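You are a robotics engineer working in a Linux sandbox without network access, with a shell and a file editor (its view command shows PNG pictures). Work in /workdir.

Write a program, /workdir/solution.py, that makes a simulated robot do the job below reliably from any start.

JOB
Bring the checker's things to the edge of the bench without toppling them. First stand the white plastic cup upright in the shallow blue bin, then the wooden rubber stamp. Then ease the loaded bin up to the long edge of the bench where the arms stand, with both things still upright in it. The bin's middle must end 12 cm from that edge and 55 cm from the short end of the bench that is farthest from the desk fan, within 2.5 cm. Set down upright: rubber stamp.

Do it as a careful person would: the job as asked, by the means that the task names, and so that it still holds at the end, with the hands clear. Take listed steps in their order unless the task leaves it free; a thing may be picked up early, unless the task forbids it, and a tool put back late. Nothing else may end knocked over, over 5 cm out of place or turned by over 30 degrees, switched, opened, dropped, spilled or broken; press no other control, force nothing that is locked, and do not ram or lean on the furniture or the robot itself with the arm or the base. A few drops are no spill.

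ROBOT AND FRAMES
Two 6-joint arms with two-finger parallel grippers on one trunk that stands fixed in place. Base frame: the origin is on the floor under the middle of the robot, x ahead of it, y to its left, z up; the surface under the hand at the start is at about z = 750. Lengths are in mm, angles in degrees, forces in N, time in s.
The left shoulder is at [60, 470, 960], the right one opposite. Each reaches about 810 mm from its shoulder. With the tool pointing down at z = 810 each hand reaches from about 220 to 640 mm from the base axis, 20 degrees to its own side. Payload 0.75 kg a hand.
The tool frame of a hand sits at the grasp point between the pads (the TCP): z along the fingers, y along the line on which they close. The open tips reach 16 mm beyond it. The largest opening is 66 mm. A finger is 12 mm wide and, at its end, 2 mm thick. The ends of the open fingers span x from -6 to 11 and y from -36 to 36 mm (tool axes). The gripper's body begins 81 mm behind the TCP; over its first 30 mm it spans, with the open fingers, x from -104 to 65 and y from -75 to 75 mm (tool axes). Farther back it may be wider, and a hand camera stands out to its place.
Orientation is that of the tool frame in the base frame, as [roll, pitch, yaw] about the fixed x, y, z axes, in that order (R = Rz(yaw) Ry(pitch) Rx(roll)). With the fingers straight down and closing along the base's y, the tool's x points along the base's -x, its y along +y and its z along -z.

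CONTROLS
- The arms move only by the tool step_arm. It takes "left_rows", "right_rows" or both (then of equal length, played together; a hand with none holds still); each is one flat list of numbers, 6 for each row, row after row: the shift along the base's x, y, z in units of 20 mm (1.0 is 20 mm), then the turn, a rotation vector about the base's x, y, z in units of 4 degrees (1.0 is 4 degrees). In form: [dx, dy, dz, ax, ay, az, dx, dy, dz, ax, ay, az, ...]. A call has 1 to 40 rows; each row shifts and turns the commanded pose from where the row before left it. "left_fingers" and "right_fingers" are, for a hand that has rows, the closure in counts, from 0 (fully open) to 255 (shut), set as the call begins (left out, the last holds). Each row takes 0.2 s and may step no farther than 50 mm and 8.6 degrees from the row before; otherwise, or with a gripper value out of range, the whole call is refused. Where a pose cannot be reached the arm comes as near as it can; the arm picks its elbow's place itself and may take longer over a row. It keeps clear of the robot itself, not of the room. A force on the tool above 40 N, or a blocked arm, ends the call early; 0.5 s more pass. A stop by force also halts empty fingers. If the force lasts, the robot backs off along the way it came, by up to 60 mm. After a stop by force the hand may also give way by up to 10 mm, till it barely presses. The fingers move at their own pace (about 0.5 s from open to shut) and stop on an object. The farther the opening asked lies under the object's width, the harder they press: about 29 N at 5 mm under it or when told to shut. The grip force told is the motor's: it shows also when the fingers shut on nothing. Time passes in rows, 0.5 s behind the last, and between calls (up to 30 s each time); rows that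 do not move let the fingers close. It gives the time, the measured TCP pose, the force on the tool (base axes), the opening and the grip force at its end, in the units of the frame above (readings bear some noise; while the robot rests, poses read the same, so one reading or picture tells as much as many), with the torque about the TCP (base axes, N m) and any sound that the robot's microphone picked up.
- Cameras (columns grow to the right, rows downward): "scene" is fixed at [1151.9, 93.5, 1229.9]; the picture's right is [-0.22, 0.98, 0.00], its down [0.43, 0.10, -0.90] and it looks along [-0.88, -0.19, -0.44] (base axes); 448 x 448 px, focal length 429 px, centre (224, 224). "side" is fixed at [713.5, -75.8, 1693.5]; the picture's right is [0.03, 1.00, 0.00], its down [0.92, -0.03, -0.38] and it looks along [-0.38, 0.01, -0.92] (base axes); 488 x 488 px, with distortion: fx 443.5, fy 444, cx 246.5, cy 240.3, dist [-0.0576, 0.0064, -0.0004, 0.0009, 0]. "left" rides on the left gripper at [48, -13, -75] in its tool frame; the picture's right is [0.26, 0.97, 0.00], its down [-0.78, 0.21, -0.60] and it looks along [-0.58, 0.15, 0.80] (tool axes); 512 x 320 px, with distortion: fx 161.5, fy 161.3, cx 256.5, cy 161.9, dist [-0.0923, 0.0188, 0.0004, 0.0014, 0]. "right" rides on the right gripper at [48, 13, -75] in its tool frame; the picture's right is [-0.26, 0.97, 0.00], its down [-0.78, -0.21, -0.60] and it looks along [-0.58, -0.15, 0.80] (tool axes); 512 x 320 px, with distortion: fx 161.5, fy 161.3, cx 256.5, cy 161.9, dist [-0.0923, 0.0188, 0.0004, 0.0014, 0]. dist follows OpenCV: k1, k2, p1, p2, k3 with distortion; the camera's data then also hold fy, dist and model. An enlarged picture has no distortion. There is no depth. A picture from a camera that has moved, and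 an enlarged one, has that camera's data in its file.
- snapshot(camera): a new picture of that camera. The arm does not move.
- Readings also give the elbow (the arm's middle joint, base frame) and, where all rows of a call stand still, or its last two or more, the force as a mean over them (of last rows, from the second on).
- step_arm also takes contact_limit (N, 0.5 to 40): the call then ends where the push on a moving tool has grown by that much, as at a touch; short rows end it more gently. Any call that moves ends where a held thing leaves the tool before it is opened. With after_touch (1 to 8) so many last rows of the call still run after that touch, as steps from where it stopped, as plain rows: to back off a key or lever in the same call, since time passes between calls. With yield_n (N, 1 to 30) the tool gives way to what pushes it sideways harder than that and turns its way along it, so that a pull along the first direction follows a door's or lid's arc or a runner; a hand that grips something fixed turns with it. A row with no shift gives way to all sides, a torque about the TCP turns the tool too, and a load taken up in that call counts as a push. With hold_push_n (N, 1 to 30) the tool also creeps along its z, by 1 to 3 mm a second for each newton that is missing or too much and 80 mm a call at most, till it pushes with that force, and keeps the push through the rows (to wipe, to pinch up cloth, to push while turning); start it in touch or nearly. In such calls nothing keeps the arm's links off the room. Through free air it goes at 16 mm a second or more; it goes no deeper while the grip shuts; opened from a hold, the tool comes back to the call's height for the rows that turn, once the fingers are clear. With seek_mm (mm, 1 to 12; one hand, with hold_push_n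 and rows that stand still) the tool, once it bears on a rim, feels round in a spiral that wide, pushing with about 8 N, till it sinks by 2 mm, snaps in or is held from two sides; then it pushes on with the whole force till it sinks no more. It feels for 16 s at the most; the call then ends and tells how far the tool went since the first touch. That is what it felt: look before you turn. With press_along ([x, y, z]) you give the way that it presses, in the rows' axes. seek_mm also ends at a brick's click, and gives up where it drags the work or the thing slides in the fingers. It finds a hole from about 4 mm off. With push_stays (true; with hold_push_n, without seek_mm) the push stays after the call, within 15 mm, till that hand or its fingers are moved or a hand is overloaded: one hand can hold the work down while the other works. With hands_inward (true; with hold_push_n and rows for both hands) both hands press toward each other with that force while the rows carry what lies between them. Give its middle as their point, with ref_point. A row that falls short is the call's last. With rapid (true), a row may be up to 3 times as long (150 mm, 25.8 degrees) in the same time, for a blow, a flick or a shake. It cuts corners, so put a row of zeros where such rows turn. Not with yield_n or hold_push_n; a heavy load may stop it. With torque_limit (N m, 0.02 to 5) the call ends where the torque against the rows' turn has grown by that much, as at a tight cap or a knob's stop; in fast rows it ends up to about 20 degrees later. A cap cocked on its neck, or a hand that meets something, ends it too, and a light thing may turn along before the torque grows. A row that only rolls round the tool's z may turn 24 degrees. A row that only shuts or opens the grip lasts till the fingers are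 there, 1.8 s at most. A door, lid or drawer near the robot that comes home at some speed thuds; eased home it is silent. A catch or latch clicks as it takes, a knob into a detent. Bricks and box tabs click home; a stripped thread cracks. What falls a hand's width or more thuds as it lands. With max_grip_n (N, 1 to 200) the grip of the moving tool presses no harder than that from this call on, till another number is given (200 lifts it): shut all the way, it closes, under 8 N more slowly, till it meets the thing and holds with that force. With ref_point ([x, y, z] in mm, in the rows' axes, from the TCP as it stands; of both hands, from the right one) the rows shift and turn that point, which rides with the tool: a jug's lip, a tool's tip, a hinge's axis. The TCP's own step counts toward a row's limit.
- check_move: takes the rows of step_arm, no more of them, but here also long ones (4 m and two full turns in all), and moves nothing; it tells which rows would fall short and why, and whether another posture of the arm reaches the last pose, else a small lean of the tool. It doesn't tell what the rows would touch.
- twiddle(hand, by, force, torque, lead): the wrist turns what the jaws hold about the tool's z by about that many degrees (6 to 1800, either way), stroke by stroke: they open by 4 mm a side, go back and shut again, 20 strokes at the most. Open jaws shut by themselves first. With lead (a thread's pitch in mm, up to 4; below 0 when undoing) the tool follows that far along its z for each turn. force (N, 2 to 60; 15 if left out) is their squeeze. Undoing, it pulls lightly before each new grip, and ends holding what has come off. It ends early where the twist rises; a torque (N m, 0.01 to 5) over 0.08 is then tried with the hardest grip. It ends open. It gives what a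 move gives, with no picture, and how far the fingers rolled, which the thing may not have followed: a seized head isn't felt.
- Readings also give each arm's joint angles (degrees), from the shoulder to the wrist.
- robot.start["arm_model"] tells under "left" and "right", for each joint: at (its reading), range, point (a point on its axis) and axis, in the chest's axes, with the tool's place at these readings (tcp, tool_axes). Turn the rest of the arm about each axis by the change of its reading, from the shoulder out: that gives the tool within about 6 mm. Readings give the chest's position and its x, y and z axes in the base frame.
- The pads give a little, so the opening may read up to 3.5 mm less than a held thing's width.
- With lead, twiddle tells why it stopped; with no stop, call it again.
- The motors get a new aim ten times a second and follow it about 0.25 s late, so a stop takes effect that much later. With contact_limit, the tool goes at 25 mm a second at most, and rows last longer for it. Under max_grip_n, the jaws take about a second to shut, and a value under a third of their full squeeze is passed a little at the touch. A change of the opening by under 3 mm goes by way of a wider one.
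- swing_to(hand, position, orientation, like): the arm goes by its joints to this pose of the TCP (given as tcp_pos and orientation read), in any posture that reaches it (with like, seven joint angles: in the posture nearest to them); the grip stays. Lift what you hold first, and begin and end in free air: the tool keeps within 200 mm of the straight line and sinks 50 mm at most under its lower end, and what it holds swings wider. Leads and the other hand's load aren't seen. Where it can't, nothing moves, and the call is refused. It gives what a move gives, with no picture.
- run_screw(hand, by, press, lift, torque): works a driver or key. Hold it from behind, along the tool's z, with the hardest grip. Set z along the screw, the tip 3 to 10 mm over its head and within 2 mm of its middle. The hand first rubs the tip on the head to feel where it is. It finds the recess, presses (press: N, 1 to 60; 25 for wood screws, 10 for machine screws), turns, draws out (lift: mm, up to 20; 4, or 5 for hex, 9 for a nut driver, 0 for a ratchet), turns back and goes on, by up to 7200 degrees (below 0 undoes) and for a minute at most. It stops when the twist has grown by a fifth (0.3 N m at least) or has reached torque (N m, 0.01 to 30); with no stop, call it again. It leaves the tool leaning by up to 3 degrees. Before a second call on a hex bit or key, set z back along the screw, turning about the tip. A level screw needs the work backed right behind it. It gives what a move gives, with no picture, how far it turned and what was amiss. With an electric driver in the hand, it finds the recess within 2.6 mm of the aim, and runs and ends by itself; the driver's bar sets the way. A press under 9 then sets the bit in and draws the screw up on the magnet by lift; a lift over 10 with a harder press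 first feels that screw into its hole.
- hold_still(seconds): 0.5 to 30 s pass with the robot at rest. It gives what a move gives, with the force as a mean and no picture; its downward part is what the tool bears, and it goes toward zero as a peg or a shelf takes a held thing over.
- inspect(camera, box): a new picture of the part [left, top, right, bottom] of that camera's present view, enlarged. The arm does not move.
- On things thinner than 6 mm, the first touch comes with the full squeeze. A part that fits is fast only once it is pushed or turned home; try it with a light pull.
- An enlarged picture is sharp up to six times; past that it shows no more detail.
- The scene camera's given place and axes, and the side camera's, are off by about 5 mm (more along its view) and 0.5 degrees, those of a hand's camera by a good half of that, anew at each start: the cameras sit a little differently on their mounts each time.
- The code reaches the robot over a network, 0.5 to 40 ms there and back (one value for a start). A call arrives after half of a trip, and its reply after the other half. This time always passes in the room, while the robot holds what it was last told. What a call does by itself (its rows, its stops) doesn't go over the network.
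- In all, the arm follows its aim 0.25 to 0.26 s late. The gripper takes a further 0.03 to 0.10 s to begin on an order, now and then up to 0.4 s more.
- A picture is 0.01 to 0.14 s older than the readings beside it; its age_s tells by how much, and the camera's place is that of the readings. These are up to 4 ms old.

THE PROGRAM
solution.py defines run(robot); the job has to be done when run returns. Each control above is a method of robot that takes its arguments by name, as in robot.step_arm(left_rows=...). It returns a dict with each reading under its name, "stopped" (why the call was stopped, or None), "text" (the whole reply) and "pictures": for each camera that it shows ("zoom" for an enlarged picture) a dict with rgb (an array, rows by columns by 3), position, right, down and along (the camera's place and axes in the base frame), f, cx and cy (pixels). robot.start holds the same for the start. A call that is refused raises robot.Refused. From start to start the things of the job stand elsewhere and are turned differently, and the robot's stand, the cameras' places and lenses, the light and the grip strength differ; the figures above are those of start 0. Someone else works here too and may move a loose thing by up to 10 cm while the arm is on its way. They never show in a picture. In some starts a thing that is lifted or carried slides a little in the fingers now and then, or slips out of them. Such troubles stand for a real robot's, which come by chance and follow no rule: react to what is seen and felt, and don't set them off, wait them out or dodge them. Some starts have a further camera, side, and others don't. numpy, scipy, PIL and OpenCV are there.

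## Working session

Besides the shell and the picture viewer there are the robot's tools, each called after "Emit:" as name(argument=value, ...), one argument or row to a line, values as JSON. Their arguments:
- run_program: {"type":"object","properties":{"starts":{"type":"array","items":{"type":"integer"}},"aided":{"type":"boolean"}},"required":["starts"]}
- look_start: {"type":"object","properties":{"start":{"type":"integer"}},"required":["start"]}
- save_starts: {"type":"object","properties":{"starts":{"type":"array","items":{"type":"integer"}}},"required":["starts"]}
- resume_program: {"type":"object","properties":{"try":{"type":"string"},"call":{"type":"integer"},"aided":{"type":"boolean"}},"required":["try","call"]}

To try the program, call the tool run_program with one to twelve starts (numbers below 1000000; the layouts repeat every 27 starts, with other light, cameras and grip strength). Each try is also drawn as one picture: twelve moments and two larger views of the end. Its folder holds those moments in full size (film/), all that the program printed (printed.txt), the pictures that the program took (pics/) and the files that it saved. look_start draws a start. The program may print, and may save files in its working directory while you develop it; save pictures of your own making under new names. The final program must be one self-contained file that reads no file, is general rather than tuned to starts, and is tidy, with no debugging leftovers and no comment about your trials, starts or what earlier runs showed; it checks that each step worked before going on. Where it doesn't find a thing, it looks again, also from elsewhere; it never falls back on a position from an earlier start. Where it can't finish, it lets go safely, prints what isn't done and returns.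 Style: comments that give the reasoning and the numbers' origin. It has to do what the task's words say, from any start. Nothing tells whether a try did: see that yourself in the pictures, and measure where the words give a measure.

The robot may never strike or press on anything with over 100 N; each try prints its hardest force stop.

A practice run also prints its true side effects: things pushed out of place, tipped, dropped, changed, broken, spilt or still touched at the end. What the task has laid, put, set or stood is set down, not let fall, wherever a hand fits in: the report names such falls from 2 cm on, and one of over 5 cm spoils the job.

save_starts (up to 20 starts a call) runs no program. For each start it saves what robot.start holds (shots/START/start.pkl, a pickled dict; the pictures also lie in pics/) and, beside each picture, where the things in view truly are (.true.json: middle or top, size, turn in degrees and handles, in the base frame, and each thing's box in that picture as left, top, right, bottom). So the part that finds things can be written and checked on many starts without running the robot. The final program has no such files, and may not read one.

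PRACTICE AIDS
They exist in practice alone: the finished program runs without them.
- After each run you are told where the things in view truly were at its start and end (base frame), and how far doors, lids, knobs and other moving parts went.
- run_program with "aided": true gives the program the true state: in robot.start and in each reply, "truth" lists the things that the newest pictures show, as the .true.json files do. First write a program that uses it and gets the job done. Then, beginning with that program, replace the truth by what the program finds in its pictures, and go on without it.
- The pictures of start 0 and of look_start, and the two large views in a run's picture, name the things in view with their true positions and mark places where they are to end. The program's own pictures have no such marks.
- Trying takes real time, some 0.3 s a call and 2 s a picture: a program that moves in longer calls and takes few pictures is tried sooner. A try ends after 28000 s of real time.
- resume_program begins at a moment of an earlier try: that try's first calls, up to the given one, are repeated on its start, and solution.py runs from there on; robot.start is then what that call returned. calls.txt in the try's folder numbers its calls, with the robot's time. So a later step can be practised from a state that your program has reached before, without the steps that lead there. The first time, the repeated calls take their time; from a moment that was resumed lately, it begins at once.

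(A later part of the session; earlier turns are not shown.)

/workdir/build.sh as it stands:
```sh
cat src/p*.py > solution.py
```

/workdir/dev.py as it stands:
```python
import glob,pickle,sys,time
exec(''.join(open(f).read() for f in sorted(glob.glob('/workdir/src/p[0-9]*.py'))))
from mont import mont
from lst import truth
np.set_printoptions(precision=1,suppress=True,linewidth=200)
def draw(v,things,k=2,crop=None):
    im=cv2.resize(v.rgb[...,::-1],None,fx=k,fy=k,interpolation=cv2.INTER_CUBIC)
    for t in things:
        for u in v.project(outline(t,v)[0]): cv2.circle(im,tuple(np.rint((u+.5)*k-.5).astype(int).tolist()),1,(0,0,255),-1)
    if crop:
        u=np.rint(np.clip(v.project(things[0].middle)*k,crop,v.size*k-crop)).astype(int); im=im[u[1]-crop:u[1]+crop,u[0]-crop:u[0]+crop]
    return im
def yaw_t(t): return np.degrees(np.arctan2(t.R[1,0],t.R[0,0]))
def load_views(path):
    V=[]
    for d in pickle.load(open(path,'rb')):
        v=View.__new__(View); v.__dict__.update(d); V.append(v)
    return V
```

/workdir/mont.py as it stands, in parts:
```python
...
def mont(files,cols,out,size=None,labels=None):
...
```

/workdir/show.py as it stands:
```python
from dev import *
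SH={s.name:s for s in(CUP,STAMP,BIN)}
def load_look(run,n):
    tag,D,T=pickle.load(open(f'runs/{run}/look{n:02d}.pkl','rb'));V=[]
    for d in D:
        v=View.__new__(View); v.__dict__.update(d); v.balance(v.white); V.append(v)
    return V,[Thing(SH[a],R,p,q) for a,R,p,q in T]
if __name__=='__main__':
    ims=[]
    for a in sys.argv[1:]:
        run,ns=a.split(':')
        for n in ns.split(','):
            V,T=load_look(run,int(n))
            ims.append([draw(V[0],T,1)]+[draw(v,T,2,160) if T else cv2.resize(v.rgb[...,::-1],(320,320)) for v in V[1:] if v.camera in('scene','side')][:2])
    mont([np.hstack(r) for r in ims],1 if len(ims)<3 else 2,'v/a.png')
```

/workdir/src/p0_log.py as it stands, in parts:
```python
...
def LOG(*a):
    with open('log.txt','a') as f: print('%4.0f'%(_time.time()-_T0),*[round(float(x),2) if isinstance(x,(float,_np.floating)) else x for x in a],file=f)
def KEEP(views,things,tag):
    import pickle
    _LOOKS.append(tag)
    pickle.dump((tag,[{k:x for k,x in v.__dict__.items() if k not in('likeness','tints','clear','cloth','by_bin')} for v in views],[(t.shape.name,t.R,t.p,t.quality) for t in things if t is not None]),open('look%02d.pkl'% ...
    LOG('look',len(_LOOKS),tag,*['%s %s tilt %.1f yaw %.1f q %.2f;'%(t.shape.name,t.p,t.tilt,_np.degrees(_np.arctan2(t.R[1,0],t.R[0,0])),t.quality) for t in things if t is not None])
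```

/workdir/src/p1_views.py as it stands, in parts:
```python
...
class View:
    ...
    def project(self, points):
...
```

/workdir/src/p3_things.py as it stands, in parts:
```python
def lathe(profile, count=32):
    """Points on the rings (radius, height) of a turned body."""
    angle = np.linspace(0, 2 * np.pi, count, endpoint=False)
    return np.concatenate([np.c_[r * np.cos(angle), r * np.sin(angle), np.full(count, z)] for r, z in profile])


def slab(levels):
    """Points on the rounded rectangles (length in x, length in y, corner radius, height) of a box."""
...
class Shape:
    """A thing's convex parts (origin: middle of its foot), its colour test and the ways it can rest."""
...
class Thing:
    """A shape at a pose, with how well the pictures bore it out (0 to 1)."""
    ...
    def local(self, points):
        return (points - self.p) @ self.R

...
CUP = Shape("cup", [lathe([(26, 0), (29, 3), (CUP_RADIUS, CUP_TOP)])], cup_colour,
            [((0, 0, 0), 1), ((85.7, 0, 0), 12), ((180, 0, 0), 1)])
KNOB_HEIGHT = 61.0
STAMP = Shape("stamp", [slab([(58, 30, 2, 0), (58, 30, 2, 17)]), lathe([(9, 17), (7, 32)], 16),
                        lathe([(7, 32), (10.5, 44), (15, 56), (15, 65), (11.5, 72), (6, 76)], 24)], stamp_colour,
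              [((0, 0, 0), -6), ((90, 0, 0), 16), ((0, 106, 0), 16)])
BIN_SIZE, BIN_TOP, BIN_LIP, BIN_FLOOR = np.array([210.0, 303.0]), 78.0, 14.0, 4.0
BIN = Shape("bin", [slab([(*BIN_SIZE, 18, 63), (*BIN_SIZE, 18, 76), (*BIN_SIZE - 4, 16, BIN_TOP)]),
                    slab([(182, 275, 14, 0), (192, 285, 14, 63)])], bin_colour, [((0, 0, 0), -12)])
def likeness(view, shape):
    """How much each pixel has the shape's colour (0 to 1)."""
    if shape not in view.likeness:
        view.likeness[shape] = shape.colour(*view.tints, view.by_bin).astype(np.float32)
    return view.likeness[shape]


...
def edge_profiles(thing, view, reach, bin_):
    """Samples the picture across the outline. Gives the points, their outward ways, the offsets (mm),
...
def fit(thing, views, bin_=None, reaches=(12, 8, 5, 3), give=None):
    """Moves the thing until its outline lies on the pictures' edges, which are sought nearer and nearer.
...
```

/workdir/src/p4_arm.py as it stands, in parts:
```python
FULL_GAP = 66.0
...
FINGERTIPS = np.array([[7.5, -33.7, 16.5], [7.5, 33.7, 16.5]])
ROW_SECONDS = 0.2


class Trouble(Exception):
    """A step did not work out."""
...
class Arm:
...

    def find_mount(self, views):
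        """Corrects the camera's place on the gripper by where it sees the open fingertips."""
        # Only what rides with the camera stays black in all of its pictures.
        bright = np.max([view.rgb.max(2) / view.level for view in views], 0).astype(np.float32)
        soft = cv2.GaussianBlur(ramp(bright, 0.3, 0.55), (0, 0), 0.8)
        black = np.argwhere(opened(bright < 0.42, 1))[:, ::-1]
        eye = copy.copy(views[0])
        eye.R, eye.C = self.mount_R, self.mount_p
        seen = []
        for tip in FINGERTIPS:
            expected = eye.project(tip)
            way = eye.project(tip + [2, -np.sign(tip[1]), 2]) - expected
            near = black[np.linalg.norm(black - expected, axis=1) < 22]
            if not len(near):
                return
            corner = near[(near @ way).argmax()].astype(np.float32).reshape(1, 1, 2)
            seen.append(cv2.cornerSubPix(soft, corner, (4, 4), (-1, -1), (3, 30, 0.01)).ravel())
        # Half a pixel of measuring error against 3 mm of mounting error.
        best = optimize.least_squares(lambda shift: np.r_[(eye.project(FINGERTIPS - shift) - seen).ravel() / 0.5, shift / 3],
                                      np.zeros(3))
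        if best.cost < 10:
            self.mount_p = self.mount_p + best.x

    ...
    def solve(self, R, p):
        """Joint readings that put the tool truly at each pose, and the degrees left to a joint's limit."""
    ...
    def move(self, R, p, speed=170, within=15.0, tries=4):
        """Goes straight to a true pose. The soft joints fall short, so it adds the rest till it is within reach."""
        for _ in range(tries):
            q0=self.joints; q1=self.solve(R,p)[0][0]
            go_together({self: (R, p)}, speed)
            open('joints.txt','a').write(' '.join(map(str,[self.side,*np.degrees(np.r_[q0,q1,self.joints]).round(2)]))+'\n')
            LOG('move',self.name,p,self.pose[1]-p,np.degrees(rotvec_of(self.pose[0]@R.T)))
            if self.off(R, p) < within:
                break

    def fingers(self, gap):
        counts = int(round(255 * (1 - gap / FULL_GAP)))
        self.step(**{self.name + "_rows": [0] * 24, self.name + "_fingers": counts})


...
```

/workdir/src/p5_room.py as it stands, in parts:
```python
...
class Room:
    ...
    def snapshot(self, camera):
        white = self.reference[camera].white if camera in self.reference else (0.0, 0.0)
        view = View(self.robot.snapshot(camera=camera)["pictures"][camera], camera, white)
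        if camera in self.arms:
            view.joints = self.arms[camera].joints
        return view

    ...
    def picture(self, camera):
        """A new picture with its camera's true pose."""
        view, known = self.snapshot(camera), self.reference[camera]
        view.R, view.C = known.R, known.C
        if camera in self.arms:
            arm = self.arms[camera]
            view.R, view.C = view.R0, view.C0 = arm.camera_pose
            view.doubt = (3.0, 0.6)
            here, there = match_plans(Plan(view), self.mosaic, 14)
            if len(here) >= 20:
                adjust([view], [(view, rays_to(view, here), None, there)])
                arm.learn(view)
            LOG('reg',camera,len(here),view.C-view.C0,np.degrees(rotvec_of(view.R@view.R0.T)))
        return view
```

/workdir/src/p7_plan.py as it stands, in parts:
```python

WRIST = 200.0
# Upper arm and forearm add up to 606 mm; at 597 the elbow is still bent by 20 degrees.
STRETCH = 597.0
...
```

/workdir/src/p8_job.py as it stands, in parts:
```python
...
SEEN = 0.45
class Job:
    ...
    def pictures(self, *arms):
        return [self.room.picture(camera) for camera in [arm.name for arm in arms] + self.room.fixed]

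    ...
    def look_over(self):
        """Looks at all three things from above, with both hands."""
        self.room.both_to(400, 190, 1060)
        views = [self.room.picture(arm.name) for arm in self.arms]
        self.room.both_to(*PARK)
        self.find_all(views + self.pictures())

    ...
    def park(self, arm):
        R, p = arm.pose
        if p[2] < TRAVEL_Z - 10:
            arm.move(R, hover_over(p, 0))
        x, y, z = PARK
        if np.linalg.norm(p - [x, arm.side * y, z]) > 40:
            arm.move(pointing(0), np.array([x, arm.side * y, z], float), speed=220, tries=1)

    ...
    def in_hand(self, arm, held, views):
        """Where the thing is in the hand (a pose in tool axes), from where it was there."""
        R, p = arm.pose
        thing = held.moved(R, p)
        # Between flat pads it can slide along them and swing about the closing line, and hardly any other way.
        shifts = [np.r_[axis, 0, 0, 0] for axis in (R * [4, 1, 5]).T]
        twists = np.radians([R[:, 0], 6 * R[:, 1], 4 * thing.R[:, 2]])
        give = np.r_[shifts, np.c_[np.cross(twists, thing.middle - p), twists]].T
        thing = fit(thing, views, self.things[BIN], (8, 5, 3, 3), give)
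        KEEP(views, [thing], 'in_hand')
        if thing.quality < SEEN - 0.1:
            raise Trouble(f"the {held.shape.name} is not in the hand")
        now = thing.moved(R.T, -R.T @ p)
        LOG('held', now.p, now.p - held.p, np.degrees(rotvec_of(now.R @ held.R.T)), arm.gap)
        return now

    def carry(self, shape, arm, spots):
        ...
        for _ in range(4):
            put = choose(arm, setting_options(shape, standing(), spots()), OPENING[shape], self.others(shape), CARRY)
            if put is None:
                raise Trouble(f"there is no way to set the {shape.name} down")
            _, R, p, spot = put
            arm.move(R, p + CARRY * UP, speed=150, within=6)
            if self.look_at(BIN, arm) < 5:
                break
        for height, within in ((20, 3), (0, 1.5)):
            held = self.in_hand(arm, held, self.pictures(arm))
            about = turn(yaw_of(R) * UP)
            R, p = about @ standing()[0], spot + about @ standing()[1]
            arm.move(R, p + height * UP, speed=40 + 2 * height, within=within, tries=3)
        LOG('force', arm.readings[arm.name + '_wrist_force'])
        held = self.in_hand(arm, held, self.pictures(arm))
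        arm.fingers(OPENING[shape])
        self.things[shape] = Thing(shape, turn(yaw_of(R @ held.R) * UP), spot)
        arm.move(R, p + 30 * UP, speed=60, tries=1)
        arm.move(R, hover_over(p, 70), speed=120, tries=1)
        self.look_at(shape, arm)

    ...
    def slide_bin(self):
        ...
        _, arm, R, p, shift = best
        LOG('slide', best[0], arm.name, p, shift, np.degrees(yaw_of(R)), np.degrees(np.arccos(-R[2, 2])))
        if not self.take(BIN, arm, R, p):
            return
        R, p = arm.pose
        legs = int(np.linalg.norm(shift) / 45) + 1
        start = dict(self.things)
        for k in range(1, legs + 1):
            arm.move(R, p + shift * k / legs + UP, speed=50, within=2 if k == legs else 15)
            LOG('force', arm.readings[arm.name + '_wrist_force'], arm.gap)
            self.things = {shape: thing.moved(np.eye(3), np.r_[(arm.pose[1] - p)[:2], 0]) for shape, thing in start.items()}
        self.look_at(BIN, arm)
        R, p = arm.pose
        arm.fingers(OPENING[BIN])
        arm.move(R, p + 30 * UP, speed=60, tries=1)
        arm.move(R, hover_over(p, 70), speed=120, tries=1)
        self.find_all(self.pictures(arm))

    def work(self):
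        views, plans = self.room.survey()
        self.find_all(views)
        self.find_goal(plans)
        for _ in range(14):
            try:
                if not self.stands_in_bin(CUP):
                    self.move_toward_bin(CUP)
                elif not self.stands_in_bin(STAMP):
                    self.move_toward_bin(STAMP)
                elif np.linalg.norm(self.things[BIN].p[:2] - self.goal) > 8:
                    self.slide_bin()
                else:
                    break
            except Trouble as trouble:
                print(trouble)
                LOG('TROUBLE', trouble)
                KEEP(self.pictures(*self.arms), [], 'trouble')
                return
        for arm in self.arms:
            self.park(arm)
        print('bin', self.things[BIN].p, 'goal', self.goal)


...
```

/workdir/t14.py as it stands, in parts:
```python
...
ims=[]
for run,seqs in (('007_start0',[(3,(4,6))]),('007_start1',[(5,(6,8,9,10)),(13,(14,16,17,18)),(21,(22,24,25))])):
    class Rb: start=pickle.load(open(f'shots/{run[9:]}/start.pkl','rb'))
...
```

View /workdir/v/a.png

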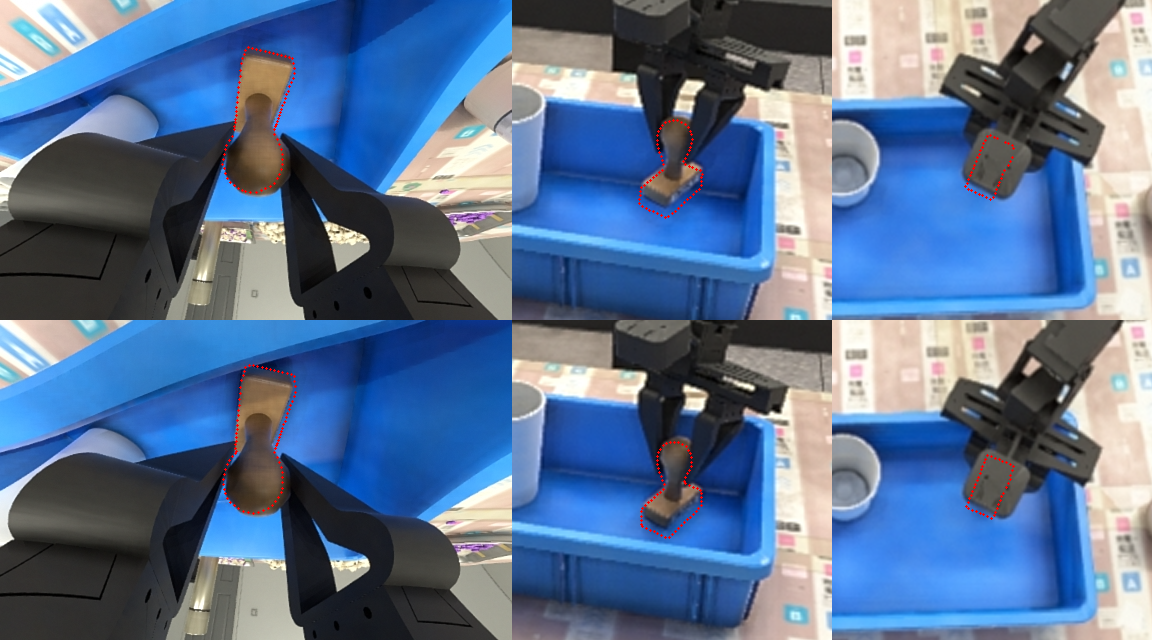

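```bash
cd /workdir && cat > t16.py <<'E'
from show import *
import glob
obs=[]
for run in ('007_start1','008_start0','008_start6','008_start10','008_start13'):
    b=load_look(run,1)[1][0]
    for n in range(2,len(glob.glob(f'runs/{run}/look*.pkl'))+1):
        tag=pickle.load(open(f'runs/{run}/look{n:02d}.pkl','rb'))[0]
        if tag!='look_at': continue
        V,T=load_look(run,n)
        if T and T[0].shape is STAMP and T[0].p[2]<751: obs.append((V[0],T[0]))
print(len(obs))
def make(x):
    L,W,z0,z1,rn,zn,r1,r2,r3,r4,top=x
    return Shape('stamp',[slab([(L,W,2,z0),(L,W,2,z1)]),lathe([(9,z1),(rn,zn)],16),lathe([(rn,zn),(r1,44),(r2,54),(r3,62),(r4,69),(6,top)],24)],stamp_colour,[])
x=np.array([58,30,0,17,7,32,10.5,14.3,15,13,76.])
def resid(x,poses):
    sh=make(x);out=[]
    for (v,t),(R,p) in zip(obs,poses):
        v.likeness[sh]=likeness(v,STAMP)
        out.append(Thing(sh,R,p))
    return out
poses=[(t.R,t.p) for v,t in obs]
def edges(T):
    E=[]
    for (v,_),t in zip(obs,T):
        pts,ow,off,c,seen=edge_profiles(t,v,3,None);k=(c*(1-.2*(off/3)**2)).argmax(1);ok=(c.max(1)>.6)&seen.all(1)
        w=np.maximum(c-0.8*c.max(1,keepdims=True),0)+1e-9; o=(w*off).sum(1)/w.sum(1)
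        E.append(np.c_[t.local(pts+ow*o[:,None]),ow@t.R,o][ok])
    return E
T=resid(x,poses);T=[fit(t,[v],None,(3,3)) for t,(v,_) in zip(T,obs)]
E=np.concatenate(edges(T))
for z0,z1 in((-5,4),(4,13),(13,20),(20,28),(28,38),(38,48),(48,57),(57,65),(65,72),(72,80)):
    m=(E[:,2]>z0)&(E[:,2]<=z1); 
    if m.sum():
        s='z %d-%d n %d off %.1f'%(z0,z1,m.sum(),np.median(E[m,6]))
        if z1<=20: s+='  ends %.1f sides %.1f'%(np.median(E[m&(abs(E[:,3])>abs(E[:,4])),6]),np.median(E[m&(abs(E[:,3])<abs(E[:,4])),6]))
        print(s)
mont([draw(v,[t],4,200) for (v,_),t in list(zip(obs,T))[1::3]],4,'v/a.png')
E
python3 t16.py
```

```text
13
z -5-4 n 312 off -0.4  ends -0.3 sides -0.6
z 4-13 n 35 off 0.1  ends 0.1 sides 0.2
z 13-20 n 268 off -1.3  ends -0.9 sides -1.5
z 28-38 n 1 off -0.6
z 38-48 n 21 off -0.5
z 48-57 n 45 off 0.3
z 57-65 n 101 off 0.3
z 65-72 n 137 off -0.4
z 72-80 n 48 off -1.3
```

View /workdir/v/a.png

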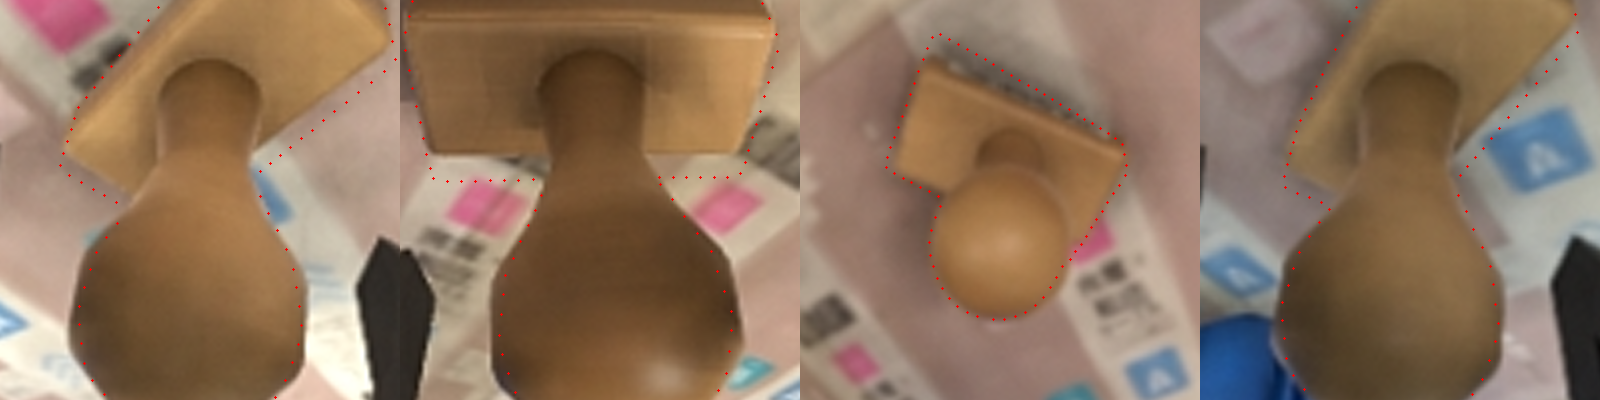

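```bash
cd /workdir && python3 - <<'E'
s=open('t16.py').read()
s=s[:s.index('def make(x)')]+'''
for run,ns in (('008_start0',(14,15,16)),('008_start6',()),):
    pass
def make(x):
    L,W,z0,z1,rn,zn,r1,r2,r3,r4,top,bev=x
    return Shape('stamp',[slab([(L,W,2,z0),(L,W,2,z1-bev),(L-2*bev,W-2*bev,2,z1)]),lathe([(8,z1),(rn,zn)],16),lathe([(rn,zn),(r1,44),(r2,54),(r3,62),(r4,69),(6,top)],24)],stamp_colour,[])
def score(x,T,refit=False):
    sh=make(x);S=[];out=[]
    for (v,_),t in zip(obs,T):
        v.likeness[sh]=likeness(v,STAMP); t=Thing(sh,t.R,t.p)
        if refit: t=fit(t,[v],None,(4,3))
        pts,ow,off,c,seen=edge_profiles(t,v,4,None);ok=(c.max(1)>.5)&seen.all(1)
        w=np.maximum(c-0.8*c.max(1,keepdims=True),0)+1e-9; o=(w*off).sum(1)/w.sum(1)
        S.append(np.sqrt(o[ok]**2+.1).mean());out.append(t); del v.likeness[sh]
    return np.mean(S),out
x=np.array([57,29,3,16,7,32,10.5,14.3,15,13,76.,1]);T=[t for v,t in obs]
for it in range(10):
    best,T=score(x,T,True)
    for k in range(len(x)):
        for d in (.5,-.5):
            y=x.copy();y[k]+=d
            if y[-1]<.1 or y[0]>58 or y[1]>30 or y[10]>76: continue
            sc=score(y,T)[0]
            if sc<best: best,x=sc,y;break
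print(round(best,2),x)
'''
open('t16.py','w').write(s)
E
python3 t16.py
```

```text
13
0.55 [58.  27.5  4.  15.   5.  32.  10.  13.8 15.5 12.5 75.   1.5]
```

```bash
cd /workdir && python3 - <<'E'
s=open('src/p3_things.py').read()
a=s.index('KNOB_HEIGHT = ');b=s.index('BIN_SIZE, BIN_TOP')
s=s[:a]+'''KNOB_HEIGHT = 62.0
STAMP = Shape("stamp", [slab([(54, 24, 2, 0), (58, 27, 2, 4), (58, 27, 2, 13.5), (55, 24, 2, 15)]),
                        lathe([(8, 15), (6.5, 32)], 16),
                        lathe([(6.5, 32), (10, 44), (13.8, 54), (15.2, KNOB_HEIGHT), (12.5, 69), (6, 75)], 24)],
              stamp_colour, [((0, 0, 0), -6), ((88, 0, 0), 16), ((0, 105, 0), 16)])
'''+s[b:]
open('src/p3_things.py','w').write(s)

s=open('src/p4_arm.py').read()
s=s.replace('''    def find_mount(''','''    def hide_in(self, view):
        """Masks the gripper's body and the forearm in another camera's view; where lit, they are too grey to tell by colour."""
        R, p = self.pose
        ball = lathe([(25, -38), (45, 0), (25, 38)], 8)
        wrist, elbow = p - WRIST * R[:, 2], np.array(self.readings[self.name + "_elbow"])
        body = np.array(list(itertools.product((-104, 65), (-75, 75), (-81, -135)))) @ R.T + p
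        mask = np.zeros(view.clear.shape, np.uint8)
        for lump in (body, np.r_[ball + p - 125 * R[:, 2], ball + wrist], np.r_[ball + wrist, ball + elbow]):
            cv2.fillConvexPoly(mask, cv2.convexHull(view.project(lump).astype(np.int32)), 1)
        view.clear &= mask == 0

    def find_mount(''')
s=s.replace("ROW_SECONDS = 0.2\n","ROW_SECONDS = 0.2\n# From the point where the wrist's three axes meet to the TCP.\nWRIST = 200.0\n")
s=s.replace("""            q0=self.joints; q1=self.solve(R,p)[0][0]
""","").replace("""            open('joints.txt','a').write(' '.join(map(str,[self.side,*np.degrees(np.r_[q0,q1,self.joints]).round(2)]))+'\\n')
""","")
open('src/p4_arm.py','w').write(s)
s=open('src/p7_plan.py').read()
s=s.replace("WRIST = 200.0\n","")
open('src/p7_plan.py','w').write(s)
s=open('src/p5_room.py').read()
s=s.replace("""        view.R, view.C = known.R, known.C
""","""        view.R, view.C = known.R, known.C
        if camera in self.fixed:
            for arm in self.arms.values():
                arm.hide_in(view)
""").replace("        if camera in self.arms:\n            arm = self.arms[camera]\n","        else:\n            arm = self.arms[camera]\n")
open('src/p5_room.py','w').write(s)

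s=open('src/p8_job.py').read()
s=s.replace("""        if thing.quality < SEEN - 0.1:
            raise""","""        if arm.gap < 1:
            raise""")
s=s.replace("""        LOG('force', arm.readings[arm.name + '_wrist_force'])
        held = self.in_hand(arm, held, self.pictures(arm))
""","")
s=s.replace("for height, within in ((20, 3), (0, 1.5)):","for height, within in ((20, 3), (-1, 2)):")
s=s.replace("""                KEEP(self.pictures(*self.arms), [], 'trouble')
                return
""","""                KEEP(self.pictures(*self.arms), [], 'trouble')
                for arm in self.arms:
                    arm.fingers(FULL_GAP)
                    self.park(arm)
                self.look_over()
""").replace("within=2 if k == legs else 15","within=4 if k == legs else 15").replace("            LOG('force', arm.readings[arm.name + '_wrist_force'], arm.gap)\n","")
s=s.replace("range(14)","range(10)")
open('src/p8_job.py','w').write(s)
E
sh build.sh
```

```text
(no output)
```

Emit:
run_program(
  starts=[2,3,4,5,7,8,9,11,12,14],
)

```text
start 2: the program ran to its end; ended at 201 s after 160 calls; force stops 0; side effects: none; picture: runs/009_start2/film.png
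truly, at the start (base frame, mm): reject cup middle [477.0, -367.0, 800.0], turned -57.0 degrees; shallow blue bin top [545.0, -66.0, 754.0], turned -180.0 degrees; rubber stamp middle [337.0, 293.0, 788.0], turned 65.0 degrees; shallow bin middle [545.0, -66.0, 789.0], turned -180.0 degrees; bare bench strip top [370.0, -100.0, 750.0], turned 90.0 degrees; dial middle [555.0, 250.0, 798.0], turned to 0.0 degrees (shut 0.0, open 355.0); clockwork timer middle [555.0, 250.0, 767.0], turned -110.0 degrees; nozzle cap middle [635.0, -365.0, 838.0], turned 65.0 degrees
truly, at the end (base frame, mm): reject cup middle [319.0, 61.0, 804.0], turned -60.0 degrees; shallow blue bin top [358.0, 128.0, 754.0], turned 179.0 degrees; rubber stamp middle [339.0, 193.0, 792.0], turned 58.0 degrees; shallow bin middle [358.0, 128.0, 789.0], turned 179.0 degrees; bare bench strip top [370.0, -100.0, 750.0], turned 90.0 degrees; bench scale tare button middle [579.0, -645.0, 769.0], slid to -0.0 (shut 0.0, open 2.0); ink pad middle [595.0, 535.0, 758.0], turned 90.0 degrees; batch card middle [570.0, 390.0, 751.0], turned 94.0 degrees; nozzle cap middle [635.0, -365.0, 838.0], turned 65.0 degrees
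truly, parts that move: dial turns from 0 (shut) to 355 (open) degrees: 0 at the start, 0 to 0 on the way, 0 at the end; bench scale tare button slides from 0 (shut) to 2 (open) mm: -0 at the start, -0 to -0 on the way, -0 at the end
bin [358.3 127.9 750. ] goal [360. 125.]

start 3: the program ran to its end; ended at 253 s after 208 calls; force stops 0; side effects: none; picture: runs/009_start3/film.png
truly, at the start (base frame, mm): reject cup middle [299.0, -192.0, 800.0], turned -3.0 degrees; shallow blue bin top [578.0, -143.0, 754.0], turned -180.0 degrees; rubber stamp middle [340.0, 204.0, 788.0], turned 15.0 degrees; shallow bin middle [578.0, -143.0, 789.0], turned -180.0 degrees; bare bench strip top [370.0, -150.0, 750.0], turned 90.0 degrees; dial middle [555.0, 200.0, 798.0], turned to 0.0 degrees (shut 0.0, open 355.0); clockwork timer middle [555.0, 200.0, 767.0], turned -110.0 degrees; nozzle cap middle [635.0, -415.0, 838.0], turned 65.0 degrees; fresh glue bottle middle [635.0, -415.0, 798.0], turned 65.0 degrees; batch card middle [570.0, 340.0, 751.0], turned 94.0 degrees; nozzle cap middle [700.0, -470.0, 838.0], turned 115.0 degrees
truly, at the end (base frame, mm): reject cup middle [320.0, 9.0, 804.0], turned -55.0 degrees; shallow blue bin top [359.0, 76.0, 754.0], turned 180.0 degrees; rubber stamp middle [317.0, 141.0, 792.0], turned -16.0 degrees; shallow bin middle [359.0, 76.0, 789.0], turned 180.0 degrees; bare bench strip top [370.0, -150.0, 750.0], turned 90.0 degrees; nozzle cap middle [635.0, -415.0, 838.0], turned 65.0 degrees; bench scale tare button middle [579.0, -695.0, 769.0], slid to -0.0 (shut 0.0, open 2.0); ink pad middle [595.0, 485.0, 758.0], turned 90.0 degrees
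truly, parts that move: dial turns from 0 (shut) to 355 (open) degrees: 0 at the start, 0 to 0 on the way, 0 at the end; bench scale tare button slides from 0 (shut) to 2 (open) mm: -0 at the start, -0 to -0 on the way, -0 at the end
solution.py:1221: RuntimeWarning: invalid value encountered in arccos
  LOG('slide', best[0], arm.name, p, shift, np.degrees(yaw_of(R)), np.degrees(np.arccos(-R[2, 2])))
bin [360.6  77.1 750. ] goal [361.6  75.6]

start 4: the program ran to its end; ended at 242 s after 199 calls; force stops 0; side effects: none; picture: runs/009_start4/film.png
truly, at the start (base frame, mm): reject cup middle [328.0, -334.0, 800.0], turned -3.0 degrees; shallow blue bin top [617.0, -82.0, 754.0], turned -180.0 degrees; rubber stamp middle [493.0, 209.0, 788.0], turned -69.0 degrees; shallow bin middle [617.0, -82.0, 789.0], turned -180.0 degrees; bare bench strip top [420.0, -100.0, 750.0], turned 90.0 degrees; nozzle cap middle [685.0, -365.0, 838.0], turned 65.0 degrees; dial middle [605.0, 250.0, 798.0], turned to 0.0 degrees (shut 0.0, open 355.0); clockwork timer middle [605.0, 250.0, 767.0], turned -110.0 degrees; fresh glue bottle middle [685.0, -365.0, 798.0], turned 65.0 degrees
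truly, at the end (base frame, mm): reject cup middle [370.0, 31.0, 804.0], turned 2.0 degrees; shallow blue bin top [408.0, 122.0, 754.0], turned 178.0 degrees; rubber stamp middle [364.0, 143.0, 792.0], turned -123.0 degrees; shallow bin middle [408.0, 122.0, 789.0], turned 178.0 degrees; bare bench strip top [420.0, -100.0, 750.0], turned 90.0 degrees
truly, parts that move: dial turns from 0 (shut) to 355 (open) degrees: 0 at the start, 0 to 0 on the way, 0 at the end
bin [409.6 121.6 750. ] goal [413.  123.6]

start 5: the program ran to its end; ended at 235 s after 196 calls; force stops 0; side effects: none; picture: runs/009_start5/film.png
truly, at the start (base frame, mm): reject cup middle [330.0, -339.0, 800.0], turned 129.0 degrees; shallow blue bin top [653.0, -225.0, 754.0], turned 180.0 degrees; rubber stamp middle [357.0, 139.0, 788.0], turned 91.0 degrees; shallow bin middle [653.0, -225.0, 789.0], turned 180.0 degrees; bare bench strip top [370.0, -250.0, 750.0], turned 90.0 degrees; dial middle [555.0, 100.0, 798.0], turned to 0.0 degrees (shut 0.0, open 355.0); nozzle cap middle [635.0, -515.0, 838.0], turned 65.0 degrees; clockwork timer middle [555.0, 100.0, 767.0], turned -110.0 degrees; fresh glue bottle middle [635.0, -515.0, 798.0], turned 65.0 degrees
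truly, at the end (base frame, mm): reject cup middle [322.0, -93.0, 804.0], turned 110.0 degrees; shallow blue bin top [359.0, -24.0, 754.0], turned 179.0 degrees; rubber stamp middle [317.0, 42.0, 792.0], turned 29.0 degrees; shallow bin middle [359.0, -24.0, 789.0], turned 179.0 degrees; bare bench strip top [370.0, -250.0, 750.0], turned 90.0 degrees; nozzle cap middle [635.0, -515.0, 838.0], turned 65.0 degrees; fresh glue bottle middle [635.0, -515.0, 798.0], turned 65.0 degrees; nozzle cap middle [700.0, -570.0, 838.0], turned 115.0 degrees
truly, parts that move: dial turns from 0 (shut) to 355 (open) degrees: 0 at the start, 0 to 0 on the way, 0 at the end
bin [358.6 -24.4 750. ] goal [359.9 -25. ]

start 7: the program crashed; ended at 214 s after 170 calls; force stops 0; side effects: none; picture: runs/009_start7/film.png
truly, at the start (base frame, mm): reject cup middle [348.0, -407.0, 800.0], turned 71.0 degrees; shallow blue bin top [583.0, -116.0, 754.0], turned 180.0 degrees; rubber stamp middle [346.0, 29.0, 788.0], turned -156.0 degrees; shallow bin middle [583.0, -116.0, 789.0], turned 180.0 degrees; bare bench strip top [320.0, -150.0, 750.0], turned 90.0 degrees; dial middle [505.0, 200.0, 798.0], turned to 0.0 degrees (shut 0.0, open 355.0); clockwork timer middle [505.0, 200.0, 767.0], turned -110.0 degrees; nozzle cap middle [585.0, -415.0, 838.0], turned 65.0 degrees; fresh glue bottle middle [585.0, -415.0, 798.0], turned 65.0 degrees; batch card middle [520.0, 340.0, 751.0], turned 94.0 degrees; fresh glue bottle middle [650.0, -470.0, 798.0], turned 115.0 degrees
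truly, at the end (base frame, mm): reject cup middle [266.0, 5.0, 804.0], turned 68.0 degrees; shallow blue bin top [295.0, 74.0, 754.0], turned 179.0 degrees; rubber stamp middle [254.0, 138.0, 792.0], turned 165.0 degrees; shallow bin middle [295.0, 74.0, 789.0], turned 179.0 degrees; bare bench strip top [320.0, -150.0, 750.0], turned 90.0 degrees; nozzle cap middle [585.0, -415.0, 838.0], turned 65.0 degrees; bench scale tare button middle [529.0, -695.0, 769.0], slid to -0.0 (shut 0.0, open 2.0); ink pad middle [545.0, 485.0, 758.0], turned 90.0 degrees; nozzle cap middle [650.0, -470.0, 838.0], turned 115.0 degrees; fresh glue bottle middle [585.0, -415.0, 798.0], turned 65.0 degrees; batch card middle [520.0, 340.0, 751.0], turned 94.0 degrees; bench scale middle [615.0, -640.0, 759.0], turned -90.0 degrees; fresh glue bottle middle [650.0, -470.0, 798.0], turned 115.0 degrees
truly, parts that move: dial turns from 0 (shut) to 355 (open) degrees: 0 at the start, 0 to 0 on the way, 0 at the end; bench scale tare button slides from 0 (shut) to 2 (open) mm: -0 at the start, -0 to -0 on the way, -0 at the end
the bin is not to be seen
Traceback (most recent call last):
  File "solution.py", line 1248, in work
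    self.slide_bin()
    ~~~~~~~~~~~~~~^^
  File "solution.py", line 1230, in slide_bin
    self.look_at(BIN, arm)
    ~~~~~~~~~~~~^^^^^^^^^^
  File "solution.py", line 1034, in look_at
    raise Trouble(f"the {shape.name} is not to be seen")
<run_path>.Trouble: the bin is not to be seen

During handling of the above exception, another exception occurred:

Traceback (most recent call last):
  File "solution.py", line 1268, in run
    Job(robot).work()
    ~~~~~~~~~~~~~~~^^
  File "solution.py", line 1258, in work
    self.look_over()
    ~~~~~~~~~~~~~~^^
  File "solution.py", line 1051, in look_over
    self.find_all(views + self.pictures())
    ~~~~~~~~~~~~~^^^^^^^^^^^^^^^^^^^^^^^^^
  File "solution.py", line 1042, in find_all
    raise Trouble(f"the {shape.name} is not to be seen")
<run_path>.Trouble: the bin is not to be seen

start 8: the program ran to its end; ended at 274 s after 235 calls; force stops 0; side effects: none; picture: runs/009_start8/film.png
truly, at the start (base frame, mm): reject cup middle [294.0, -189.0, 800.0], turned -74.0 degrees; shallow blue bin top [611.0, -108.0, 754.0], turned 180.0 degrees; rubber stamp middle [359.0, 264.0, 788.0], turned 83.0 degrees; shallow bin middle [611.0, -108.0, 789.0], turned 180.0 degrees; bare bench strip top [370.0, -100.0, 750.0], turned 90.0 degrees; nozzle cap middle [635.0, -365.0, 838.0], turned 65.0 degrees; fresh glue bottle middle [635.0, -365.0, 798.0], turned 65.0 degrees; dial middle [555.0, 250.0, 798.0], turned to 0.0 degrees (shut 0.0, open 355.0); clockwork timer middle [555.0, 250.0, 767.0], turned -110.0 degrees; nozzle cap middle [700.0, -420.0, 838.0], turned 115.0 degrees
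truly, at the end (base frame, mm): reject cup middle [322.0, 60.0, 804.0], turned -121.0 degrees; shallow blue bin top [358.0, 126.0, 754.0], turned 178.0 degrees; rubber stamp middle [322.0, 174.0, 792.0], turned 13.0 degrees; shallow bin middle [358.0, 126.0, 789.0], turned 178.0 degrees; bare bench strip top [370.0, -100.0, 750.0], turned 90.0 degrees; bench scale tare button middle [579.0, -645.0, 769.0], slid to -0.0 (shut 0.0, open 2.0); ink pad middle [595.0, 535.0, 758.0], turned 90.0 degrees; batch card middle [570.0, 390.0, 751.0], turned 94.0 degrees; nozzle cap middle [635.0, -365.0, 838.0], turned 65.0 degrees
truly, parts that move: dial turns from 0 (shut) to 355 (open) degrees: 0 at the start, 0 to 0 on the way, 0 at the end; bench scale tare button slides from 0 (shut) to 2 (open) mm: -0 at the start, -0 to -0 on the way, -0 at the end
the stamp is not to be seen
bin [354.4 127.2 750. ] goal [356.4 125.5]

start 9: the program ran to its end; ended at 418 s after 429 calls; force stops 0; side effects: none; picture: runs/009_start9/film.png
truly, at the start (base frame, mm): reject cup middle [395.0, -250.0, 800.0], turned 107.0 degrees; shallow blue bin top [599.0, -51.0, 754.0], turned 180.0 degrees; rubber stamp middle [340.0, 151.0, 788.0], turned -151.0 degrees; shallow bin middle [599.0, -51.0, 789.0], turned 180.0 degrees; bare bench strip top [370.0, -100.0, 750.0], turned 90.0 degrees; dial middle [555.0, 250.0, 798.0], turned to 0.0 degrees (shut 0.0, open 355.0); clockwork timer middle [555.0, 250.0, 767.0], turned -110.0 degrees; nozzle cap middle [635.0, -365.0, 838.0], turned 65.0 degrees; batch card middle [570.0, 390.0, 751.0], turned 94.0 degrees
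truly, at the end (base frame, mm): reject cup middle [561.0, -137.0, 804.0], turned 126.0 degrees; shallow blue bin top [599.0, -51.0, 754.0], turned -180.0 degrees; rubber stamp middle [329.0, -48.0, 788.0], turned -166.0 degrees; shallow bin middle [599.0, -51.0, 789.0], turned -180.0 degrees; bare bench strip top [370.0, -100.0, 750.0], turned 90.0 degrees; bench scale tare button middle [579.0, -645.0, 769.0], slid to -0.0 (shut 0.0, open 2.0); ink pad middle [595.0, 535.0, 758.0], turned 90.0 degrees
truly, parts that move: dial turns from 0 (shut) to 355 (open) degrees: 0 at the start, 0 to 0 on the way, 0 at the end; bench scale tare button slides from 0 (shut) to 2 (open) mm: -0 at the start, -0 to -0 on the way, -0 at the end
bin [600.8 -51.9 750. ] goal [357.4 123.5]

start 11: the program ran to its end; ended at 186 s after 155 calls; force stops 0; side effects: none; picture: runs/009_start11/film.png
truly, at the start (base frame, mm): reject cup middle [415.0, -338.0, 800.0], turned 39.0 degrees; shallow blue bin top [547.0, -68.0, 754.0], turned -180.0 degrees; rubber stamp middle [384.0, 29.0, 788.0], turned -65.0 degrees; shallow bin middle [547.0, -68.0, 789.0], turned -180.0 degrees; bare bench strip top [370.0, -150.0, 750.0], turned 90.0 degrees; nozzle cap middle [635.0, -415.0, 838.0], turned 65.0 degrees; fresh glue bottle middle [635.0, -415.0, 798.0], turned 65.0 degrees; dial middle [555.0, 200.0, 798.0], turned to 0.0 degrees (shut 0.0, open 355.0); clockwork timer middle [555.0, 200.0, 767.0], turned -110.0 degrees
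truly, at the end (base frame, mm): reject cup middle [322.0, 4.0, 804.0], turned 42.0 degrees; shallow blue bin top [361.0, 73.0, 754.0], turned 180.0 degrees; rubber stamp middle [322.0, 116.0, 792.0], turned -90.0 degrees; shallow bin middle [361.0, 73.0, 789.0], turned 180.0 degrees; bare bench strip top [370.0, -150.0, 750.0], turned 90.0 degrees; nozzle cap middle [635.0, -415.0, 838.0], turned 65.0 degrees; ink pad middle [595.0, 485.0, 758.0], turned 90.0 degrees
truly, parts that move: dial turns from 0 (shut) to 355 (open) degrees: 0 at the start, 0 to 0 on the way, 0 at the end; bench scale tare button slides from 0 (shut) to 2 (open) mm: -0 at the start, -0 to -0 on the way, -0 at the end
bin [360.1  70.8 750. ] goal [360.6  70.6]

start 12: the program did not end by itself; ended at 109 s after 92 calls; force stops 0; side effects: none; picture: runs/009_start12/film.png
truly, at the start (base frame, mm): reject cup middle [304.0, -231.0, 800.0], turned -106.0 degrees; shallow blue bin top [633.0, -166.0, 754.0], turned 180.0 degrees; rubber stamp middle [457.0, 76.0, 788.0], turned 169.0 degrees; shallow bin middle [633.0, -166.0, 789.0], turned 180.0 degrees; bare bench strip top [370.0, -150.0, 750.0], turned 90.0 degrees; nozzle cap middle [635.0, -415.0, 838.0], turned 65.0 degrees; fresh glue bottle middle [635.0, -415.0, 798.0], turned 65.0 degrees; dial middle [555.0, 200.0, 798.0], turned to 0.0 degrees (shut 0.0, open 355.0); clockwork timer middle [555.0, 200.0, 767.0], turned -110.0 degrees; nozzle cap middle [700.0, -470.0, 838.0], turned 115.0 degrees; fresh glue bottle middle [700.0, -470.0, 798.0], turned 115.0 degrees; tyre bag middle [793.0, -362.0, 775.0]; batch card middle [570.0, 340.0, 751.0], turned 94.0 degrees
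truly, at the end (base frame, mm): reject cup middle [377.0, -306.0, 800.0], turned -103.0 degrees; shallow blue bin top [633.0, -166.0, 754.0], turned 180.0 degrees; rubber stamp middle [457.0, 76.0, 788.0], turned 169.0 degrees; shallow bin middle [633.0, -166.0, 789.0], turned 180.0 degrees; bare bench strip top [370.0, -150.0, 750.0], turned 90.0 degrees; nozzle cap middle [635.0, -415.0, 838.0], turned 65.0 degrees; ink pad middle [595.0, 485.0, 758.0], turned 90.0 degrees
truly, parts that move: dial turns from 0 (shut) to 355 (open) degrees: 0 at the start, 0 to 0 on the way, 0 at the end; bench scale tare button slides from 0 (shut) to 2 (open) mm: -0 at the start, -0 to -0 on the way, -0 at the end
no hand can bring the cup to the bin
no hand can bring the cup to the bin
no hand can bring the cup to the bin
no hand can bring the cup to the bin
no hand can bring the cup to the bin

start 14: the program ran to its end; ended at 194 s after 165 calls; force stops 0; side effects: none; picture: runs/009_start14/film.png
truly, at the start (base frame, mm): reject cup middle [321.0, -305.0, 800.0], turned 92.0 degrees; shallow blue bin top [556.0, 31.0, 754.0], turned 180.0 degrees; rubber stamp middle [367.0, 360.0, 788.0], turned -47.0 degrees; shallow bin middle [556.0, 31.0, 789.0], turned 180.0 degrees; bare bench strip top [320.0, 0.0, 750.0], turned 90.0 degrees; dial middle [505.0, 350.0, 798.0], turned to 0.0 degrees (shut 0.0, open 355.0); clockwork timer middle [505.0, 350.0, 767.0], turned -110.0 degrees; batch card middle [520.0, 490.0, 751.0], turned 94.0 degrees; plastic flower middle [723.0, 420.0, 752.0], turned 153.0 degrees; nozzle cap middle [585.0, -265.0, 838.0], turned 65.0 degrees; sponge middle [675.0, 550.0, 766.0]; ink pad middle [545.0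, 635.0, 758.0], turned 90.0 degrees; plastic flower middle [766.0, 390.0, 752.0], turned 12.0 degrees; fresh glue bottle middle [585.0, -265.0, 798.0], turned 65.0 degrees; plastic flower middle [786.0, 397.0, 752.0], turned -35.0 degrees; plain toy head middle [808.0, 255.0, 779.0], turned -61.0 degrees
truly, at the end (base frame, mm): reject cup middle [279.0, 136.0, 804.0], turned 108.0 degrees; shallow blue bin top [316.0, 225.0, 754.0], turned 180.0 degrees; rubber stamp middle [275.0, 291.0, 792.0], turned -73.0 degrees; shallow bin middle [316.0, 225.0, 789.0], turned 180.0 degrees; bare bench strip top [320.0, 0.0, 750.0], turned 90.0 degrees; batch card middle [520.0, 490.0, 751.0], turned 94.0 degrees; bench scale tare button middle [529.0, -545.0, 769.0], slid to -0.0 (shut 0.0, open 2.0); dial middle [505.0, 350.0, 798.0], turned to 0.0 degrees (shut 0.0, open 355.0); ink pad middle [545.0, 635.0, 758.0], turned 90.0 degrees; clockwork timer middle [505.0, 350.0, 767.0], turned -110.0 degrees; desk fan middle [593.0, -814.0, 949.0], turned 155.0 degrees; bench scale middle [615.0, -490.0, 759.0], turned -90.0 degrees
truly, parts that move: dial turns from 0 (shut) to 355 (open) degrees: 0 at the start, 0 to 0 on the way, 0 at the end; bench scale tare button slides from 0 (shut) to 2 (open) mm: -0 at the start, -0 to -0 on the way, -0 at the end; desk fan vanes turns from 0 (shut) to 180 (open) degrees: 0 at the start, 0 to 0 on the way, 0 at the end
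bin [316.2 226.6 750. ] goal [316.1 226. ]
```

```bash
cd /workdir && python3 - <<'E'
import glob,re,numpy as np
for f in sorted(glob.glob('runs/009*/log.txt')):
    big=[]
    for l in open(f):
        if ' held ' in l:
            a=[np.array(x.split(),float) for x in re.findall(r'\[([^\]]*)\]',l)]
            if np.abs(a[1]).max()>3 or np.abs(a[2]).max()>3: big.append((l.split()[0],a[1].tolist(),a[2].tolist()))
    print(f[9:-8],[l.split('fan')[1].strip() for l in open(f) if ' fan ' in l],big)
E
grep -E "look|way|TROUBLE" runs/009_start12/log.txt | cut -c1-190| head -8;echo; grep -E "look|slide|TROUBLE" runs/009_start7/log.txt | cut -c1-190| tail -12; echo; grep -B3 -E "TROUBLE" runs/009_start8/log.txt | cut -c1-150; grep way runs/009_start9/log.txt | head -4; tail -3 runs/009_start12/printed.txt
```

```text
start11 ['[12.6 84.4]'] []
start12 ['[11.2 85. ]'] []
start14 ['[36.2 82.9]'] []
start2 ['[22.3 87.5]'] [('116', [-4.7, -0.5, 1.4], [0.1, -3.2, -0.3])]
start3 ['[10.  78.2]'] [('100', [3.2, -0.8, -0.0], [0.3, 1.7, -0.0])]
start4 ['[21.8 84.7]'] []
start5 ['[ 0.  83.3]'] []
start7 ['[17.7 91.9]'] []
start8 ['[24.9 87.7]'] [('308', [3.3, -0.4, 3.9], [0.3, 1.5, 0.3])]
start9 ['[18.2 91.1]'] [('244', [0.6, -0.2, 5.5], [0.8, -3.8, 1.7]), ('567', [0.7, -0.1, 5.2], [0.4, -2.2, 1.0]), ('617', [-0.2, -0.8, 4.3], [0.7, -2.1, 1.2])]
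  51 look 1 all bin [ 635.7 -166.7  750. ] tilt 0.0 yaw 0.1 q 0.68; cup [ 305.  -232.8  750. ] tilt 0.0 yaw 3.8 q 0.68; stamp [458.3  74.8 750. ] tilt 0.0 yaw -9.7 q 0.80;
  78 way cup 0.77 right [ 324.2 -261.6  838. ] 33.78 10.88
  89 look 2 look_at cup [ 305.7 -231.3  750. ] tilt 0.0 yaw 7.1 q 0.60;
 100 look 3 look_at cup [557.1 212.6 850. ] tilt 180.0 yaw 0.3 q 0.50;
 104 TROUBLE no hand can bring the cup to the bin
 108 look 4 trouble
 123 look 5 all bin [ 635.  -166.4  750. ] tilt 0.0 yaw 0.2 q 0.62; cup [ 735.8 -327.4  778.7] tilt 85.7 yaw 51.5 q 0.57; stamp [458.3  74.9 750. ] tilt 0.0 yaw -9.9 q 0.80;
 123 TROUBLE no hand can bring the cup to the bin

 248 look 15 look_at stamp [538.6 -51.5 754. ] tilt 0.0 yaw -11.1 q 0.69;
 248 slide 0.61 right [ 482.3 -115.5  816. ] [-288.8   -1.4   -0. ] 90.28 10.0
 257 look 16 look_at bin [ 580.  -115.5  750. ] tilt 0.0 yaw 0.2 q 0.68;
 267 look 17 look_at bin [ 580.3 -115.3  750. ] tilt 0.0 yaw 0.2 q 0.67;
 294 look 18 look_at bin [ 294.2 -116.7  750. ] tilt 0.0 yaw -0.2 q 0.47;
 305 look 19 all bin [ 294.5 -116.8  750. ] tilt 0.0 yaw -0.4 q 0.51; cup [ 265.7 -185.1  754. ] tilt 0.0 yaw 7.4 q 0.90; stamp [254.4 -54.5 754. ] tilt 0.0 yaw 165.2 q 0.50;
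 305 slide 0.49 left [295.5  27.7 816. ] [ -3.9 191.8   0. ] -0.41 0.0
 316 look 20 look_at bin [ 294.4 -117.4  750. ] tilt 0.0 yaw -0.3 q 0.58;
 322 look 21 look_at bin [ 294.4 -117.4  750. ] tilt 0.0 yaw -0.5 q 0.55;
 339 look 22 look_at
 339 TROUBLE the bin is not to be seen
 343 look 23 trouble

 368 move right [ 250.5 -102.9  845.5] [-4.4 -4.2 -6.3] [-0.8  0.9 -0.3]
 369 move right [ 250.5 -102.9  900. ] [ 1.2  2.8 -2.6] [-0.3  0.2 -0.3]
 370 reg right 51 [ 1.2 -0.1  0.2] [ 0.  -0.1  0. ]
 372 TROUBLE the stamp is not to be seen
  76 way cup 1.25 right [ 370.8 -228.3  838. ] 42.95 20.44
  91 way cup 1.25 right [ 403.6 -313.3  838. ] 18.89 20.44
 146 way stamp 1.2 left [338.4 147.4 807.3] -45.98 20.0
 281 way stamp 1.2 left [330.6 -53.9 807.3] -60.56 20.0
no hand can bring the cup to the bin
no hand can bring the cup to the bin
no hand can bring the cup to the bin
```

```bash
cd /workdir && cat > t17.py <<'E'
from show import *
ims=[]
def row(V,sh,T=[]):
    out=[]
    for v in V:
        a=draw(v,T,1); m=cv2.cvtColor((likeness(v,sh)*(0.3+.7*v.clear)*255).astype(np.uint8),cv2.COLOR_GRAY2BGR)
        k=260/a.shape[0]; out+=[cv2.resize(x,None,fx=k,fy=k,interpolation=cv2.INTER_AREA) for x in(a,m)]
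    return np.hstack(out)
V,T=load_look('009_start12',3); ims.append(row(V,CUP,T))
V,T=load_look('009_start7',22); ims.append(row(V,BIN,T))
V,T=load_look('009_start7',1); ims.append(row([V[i] for i in(6,10,11)],BIN,T))
mont(ims,1,'v/a.png')
E
python3 t17.py
```

```text
(no output)
```

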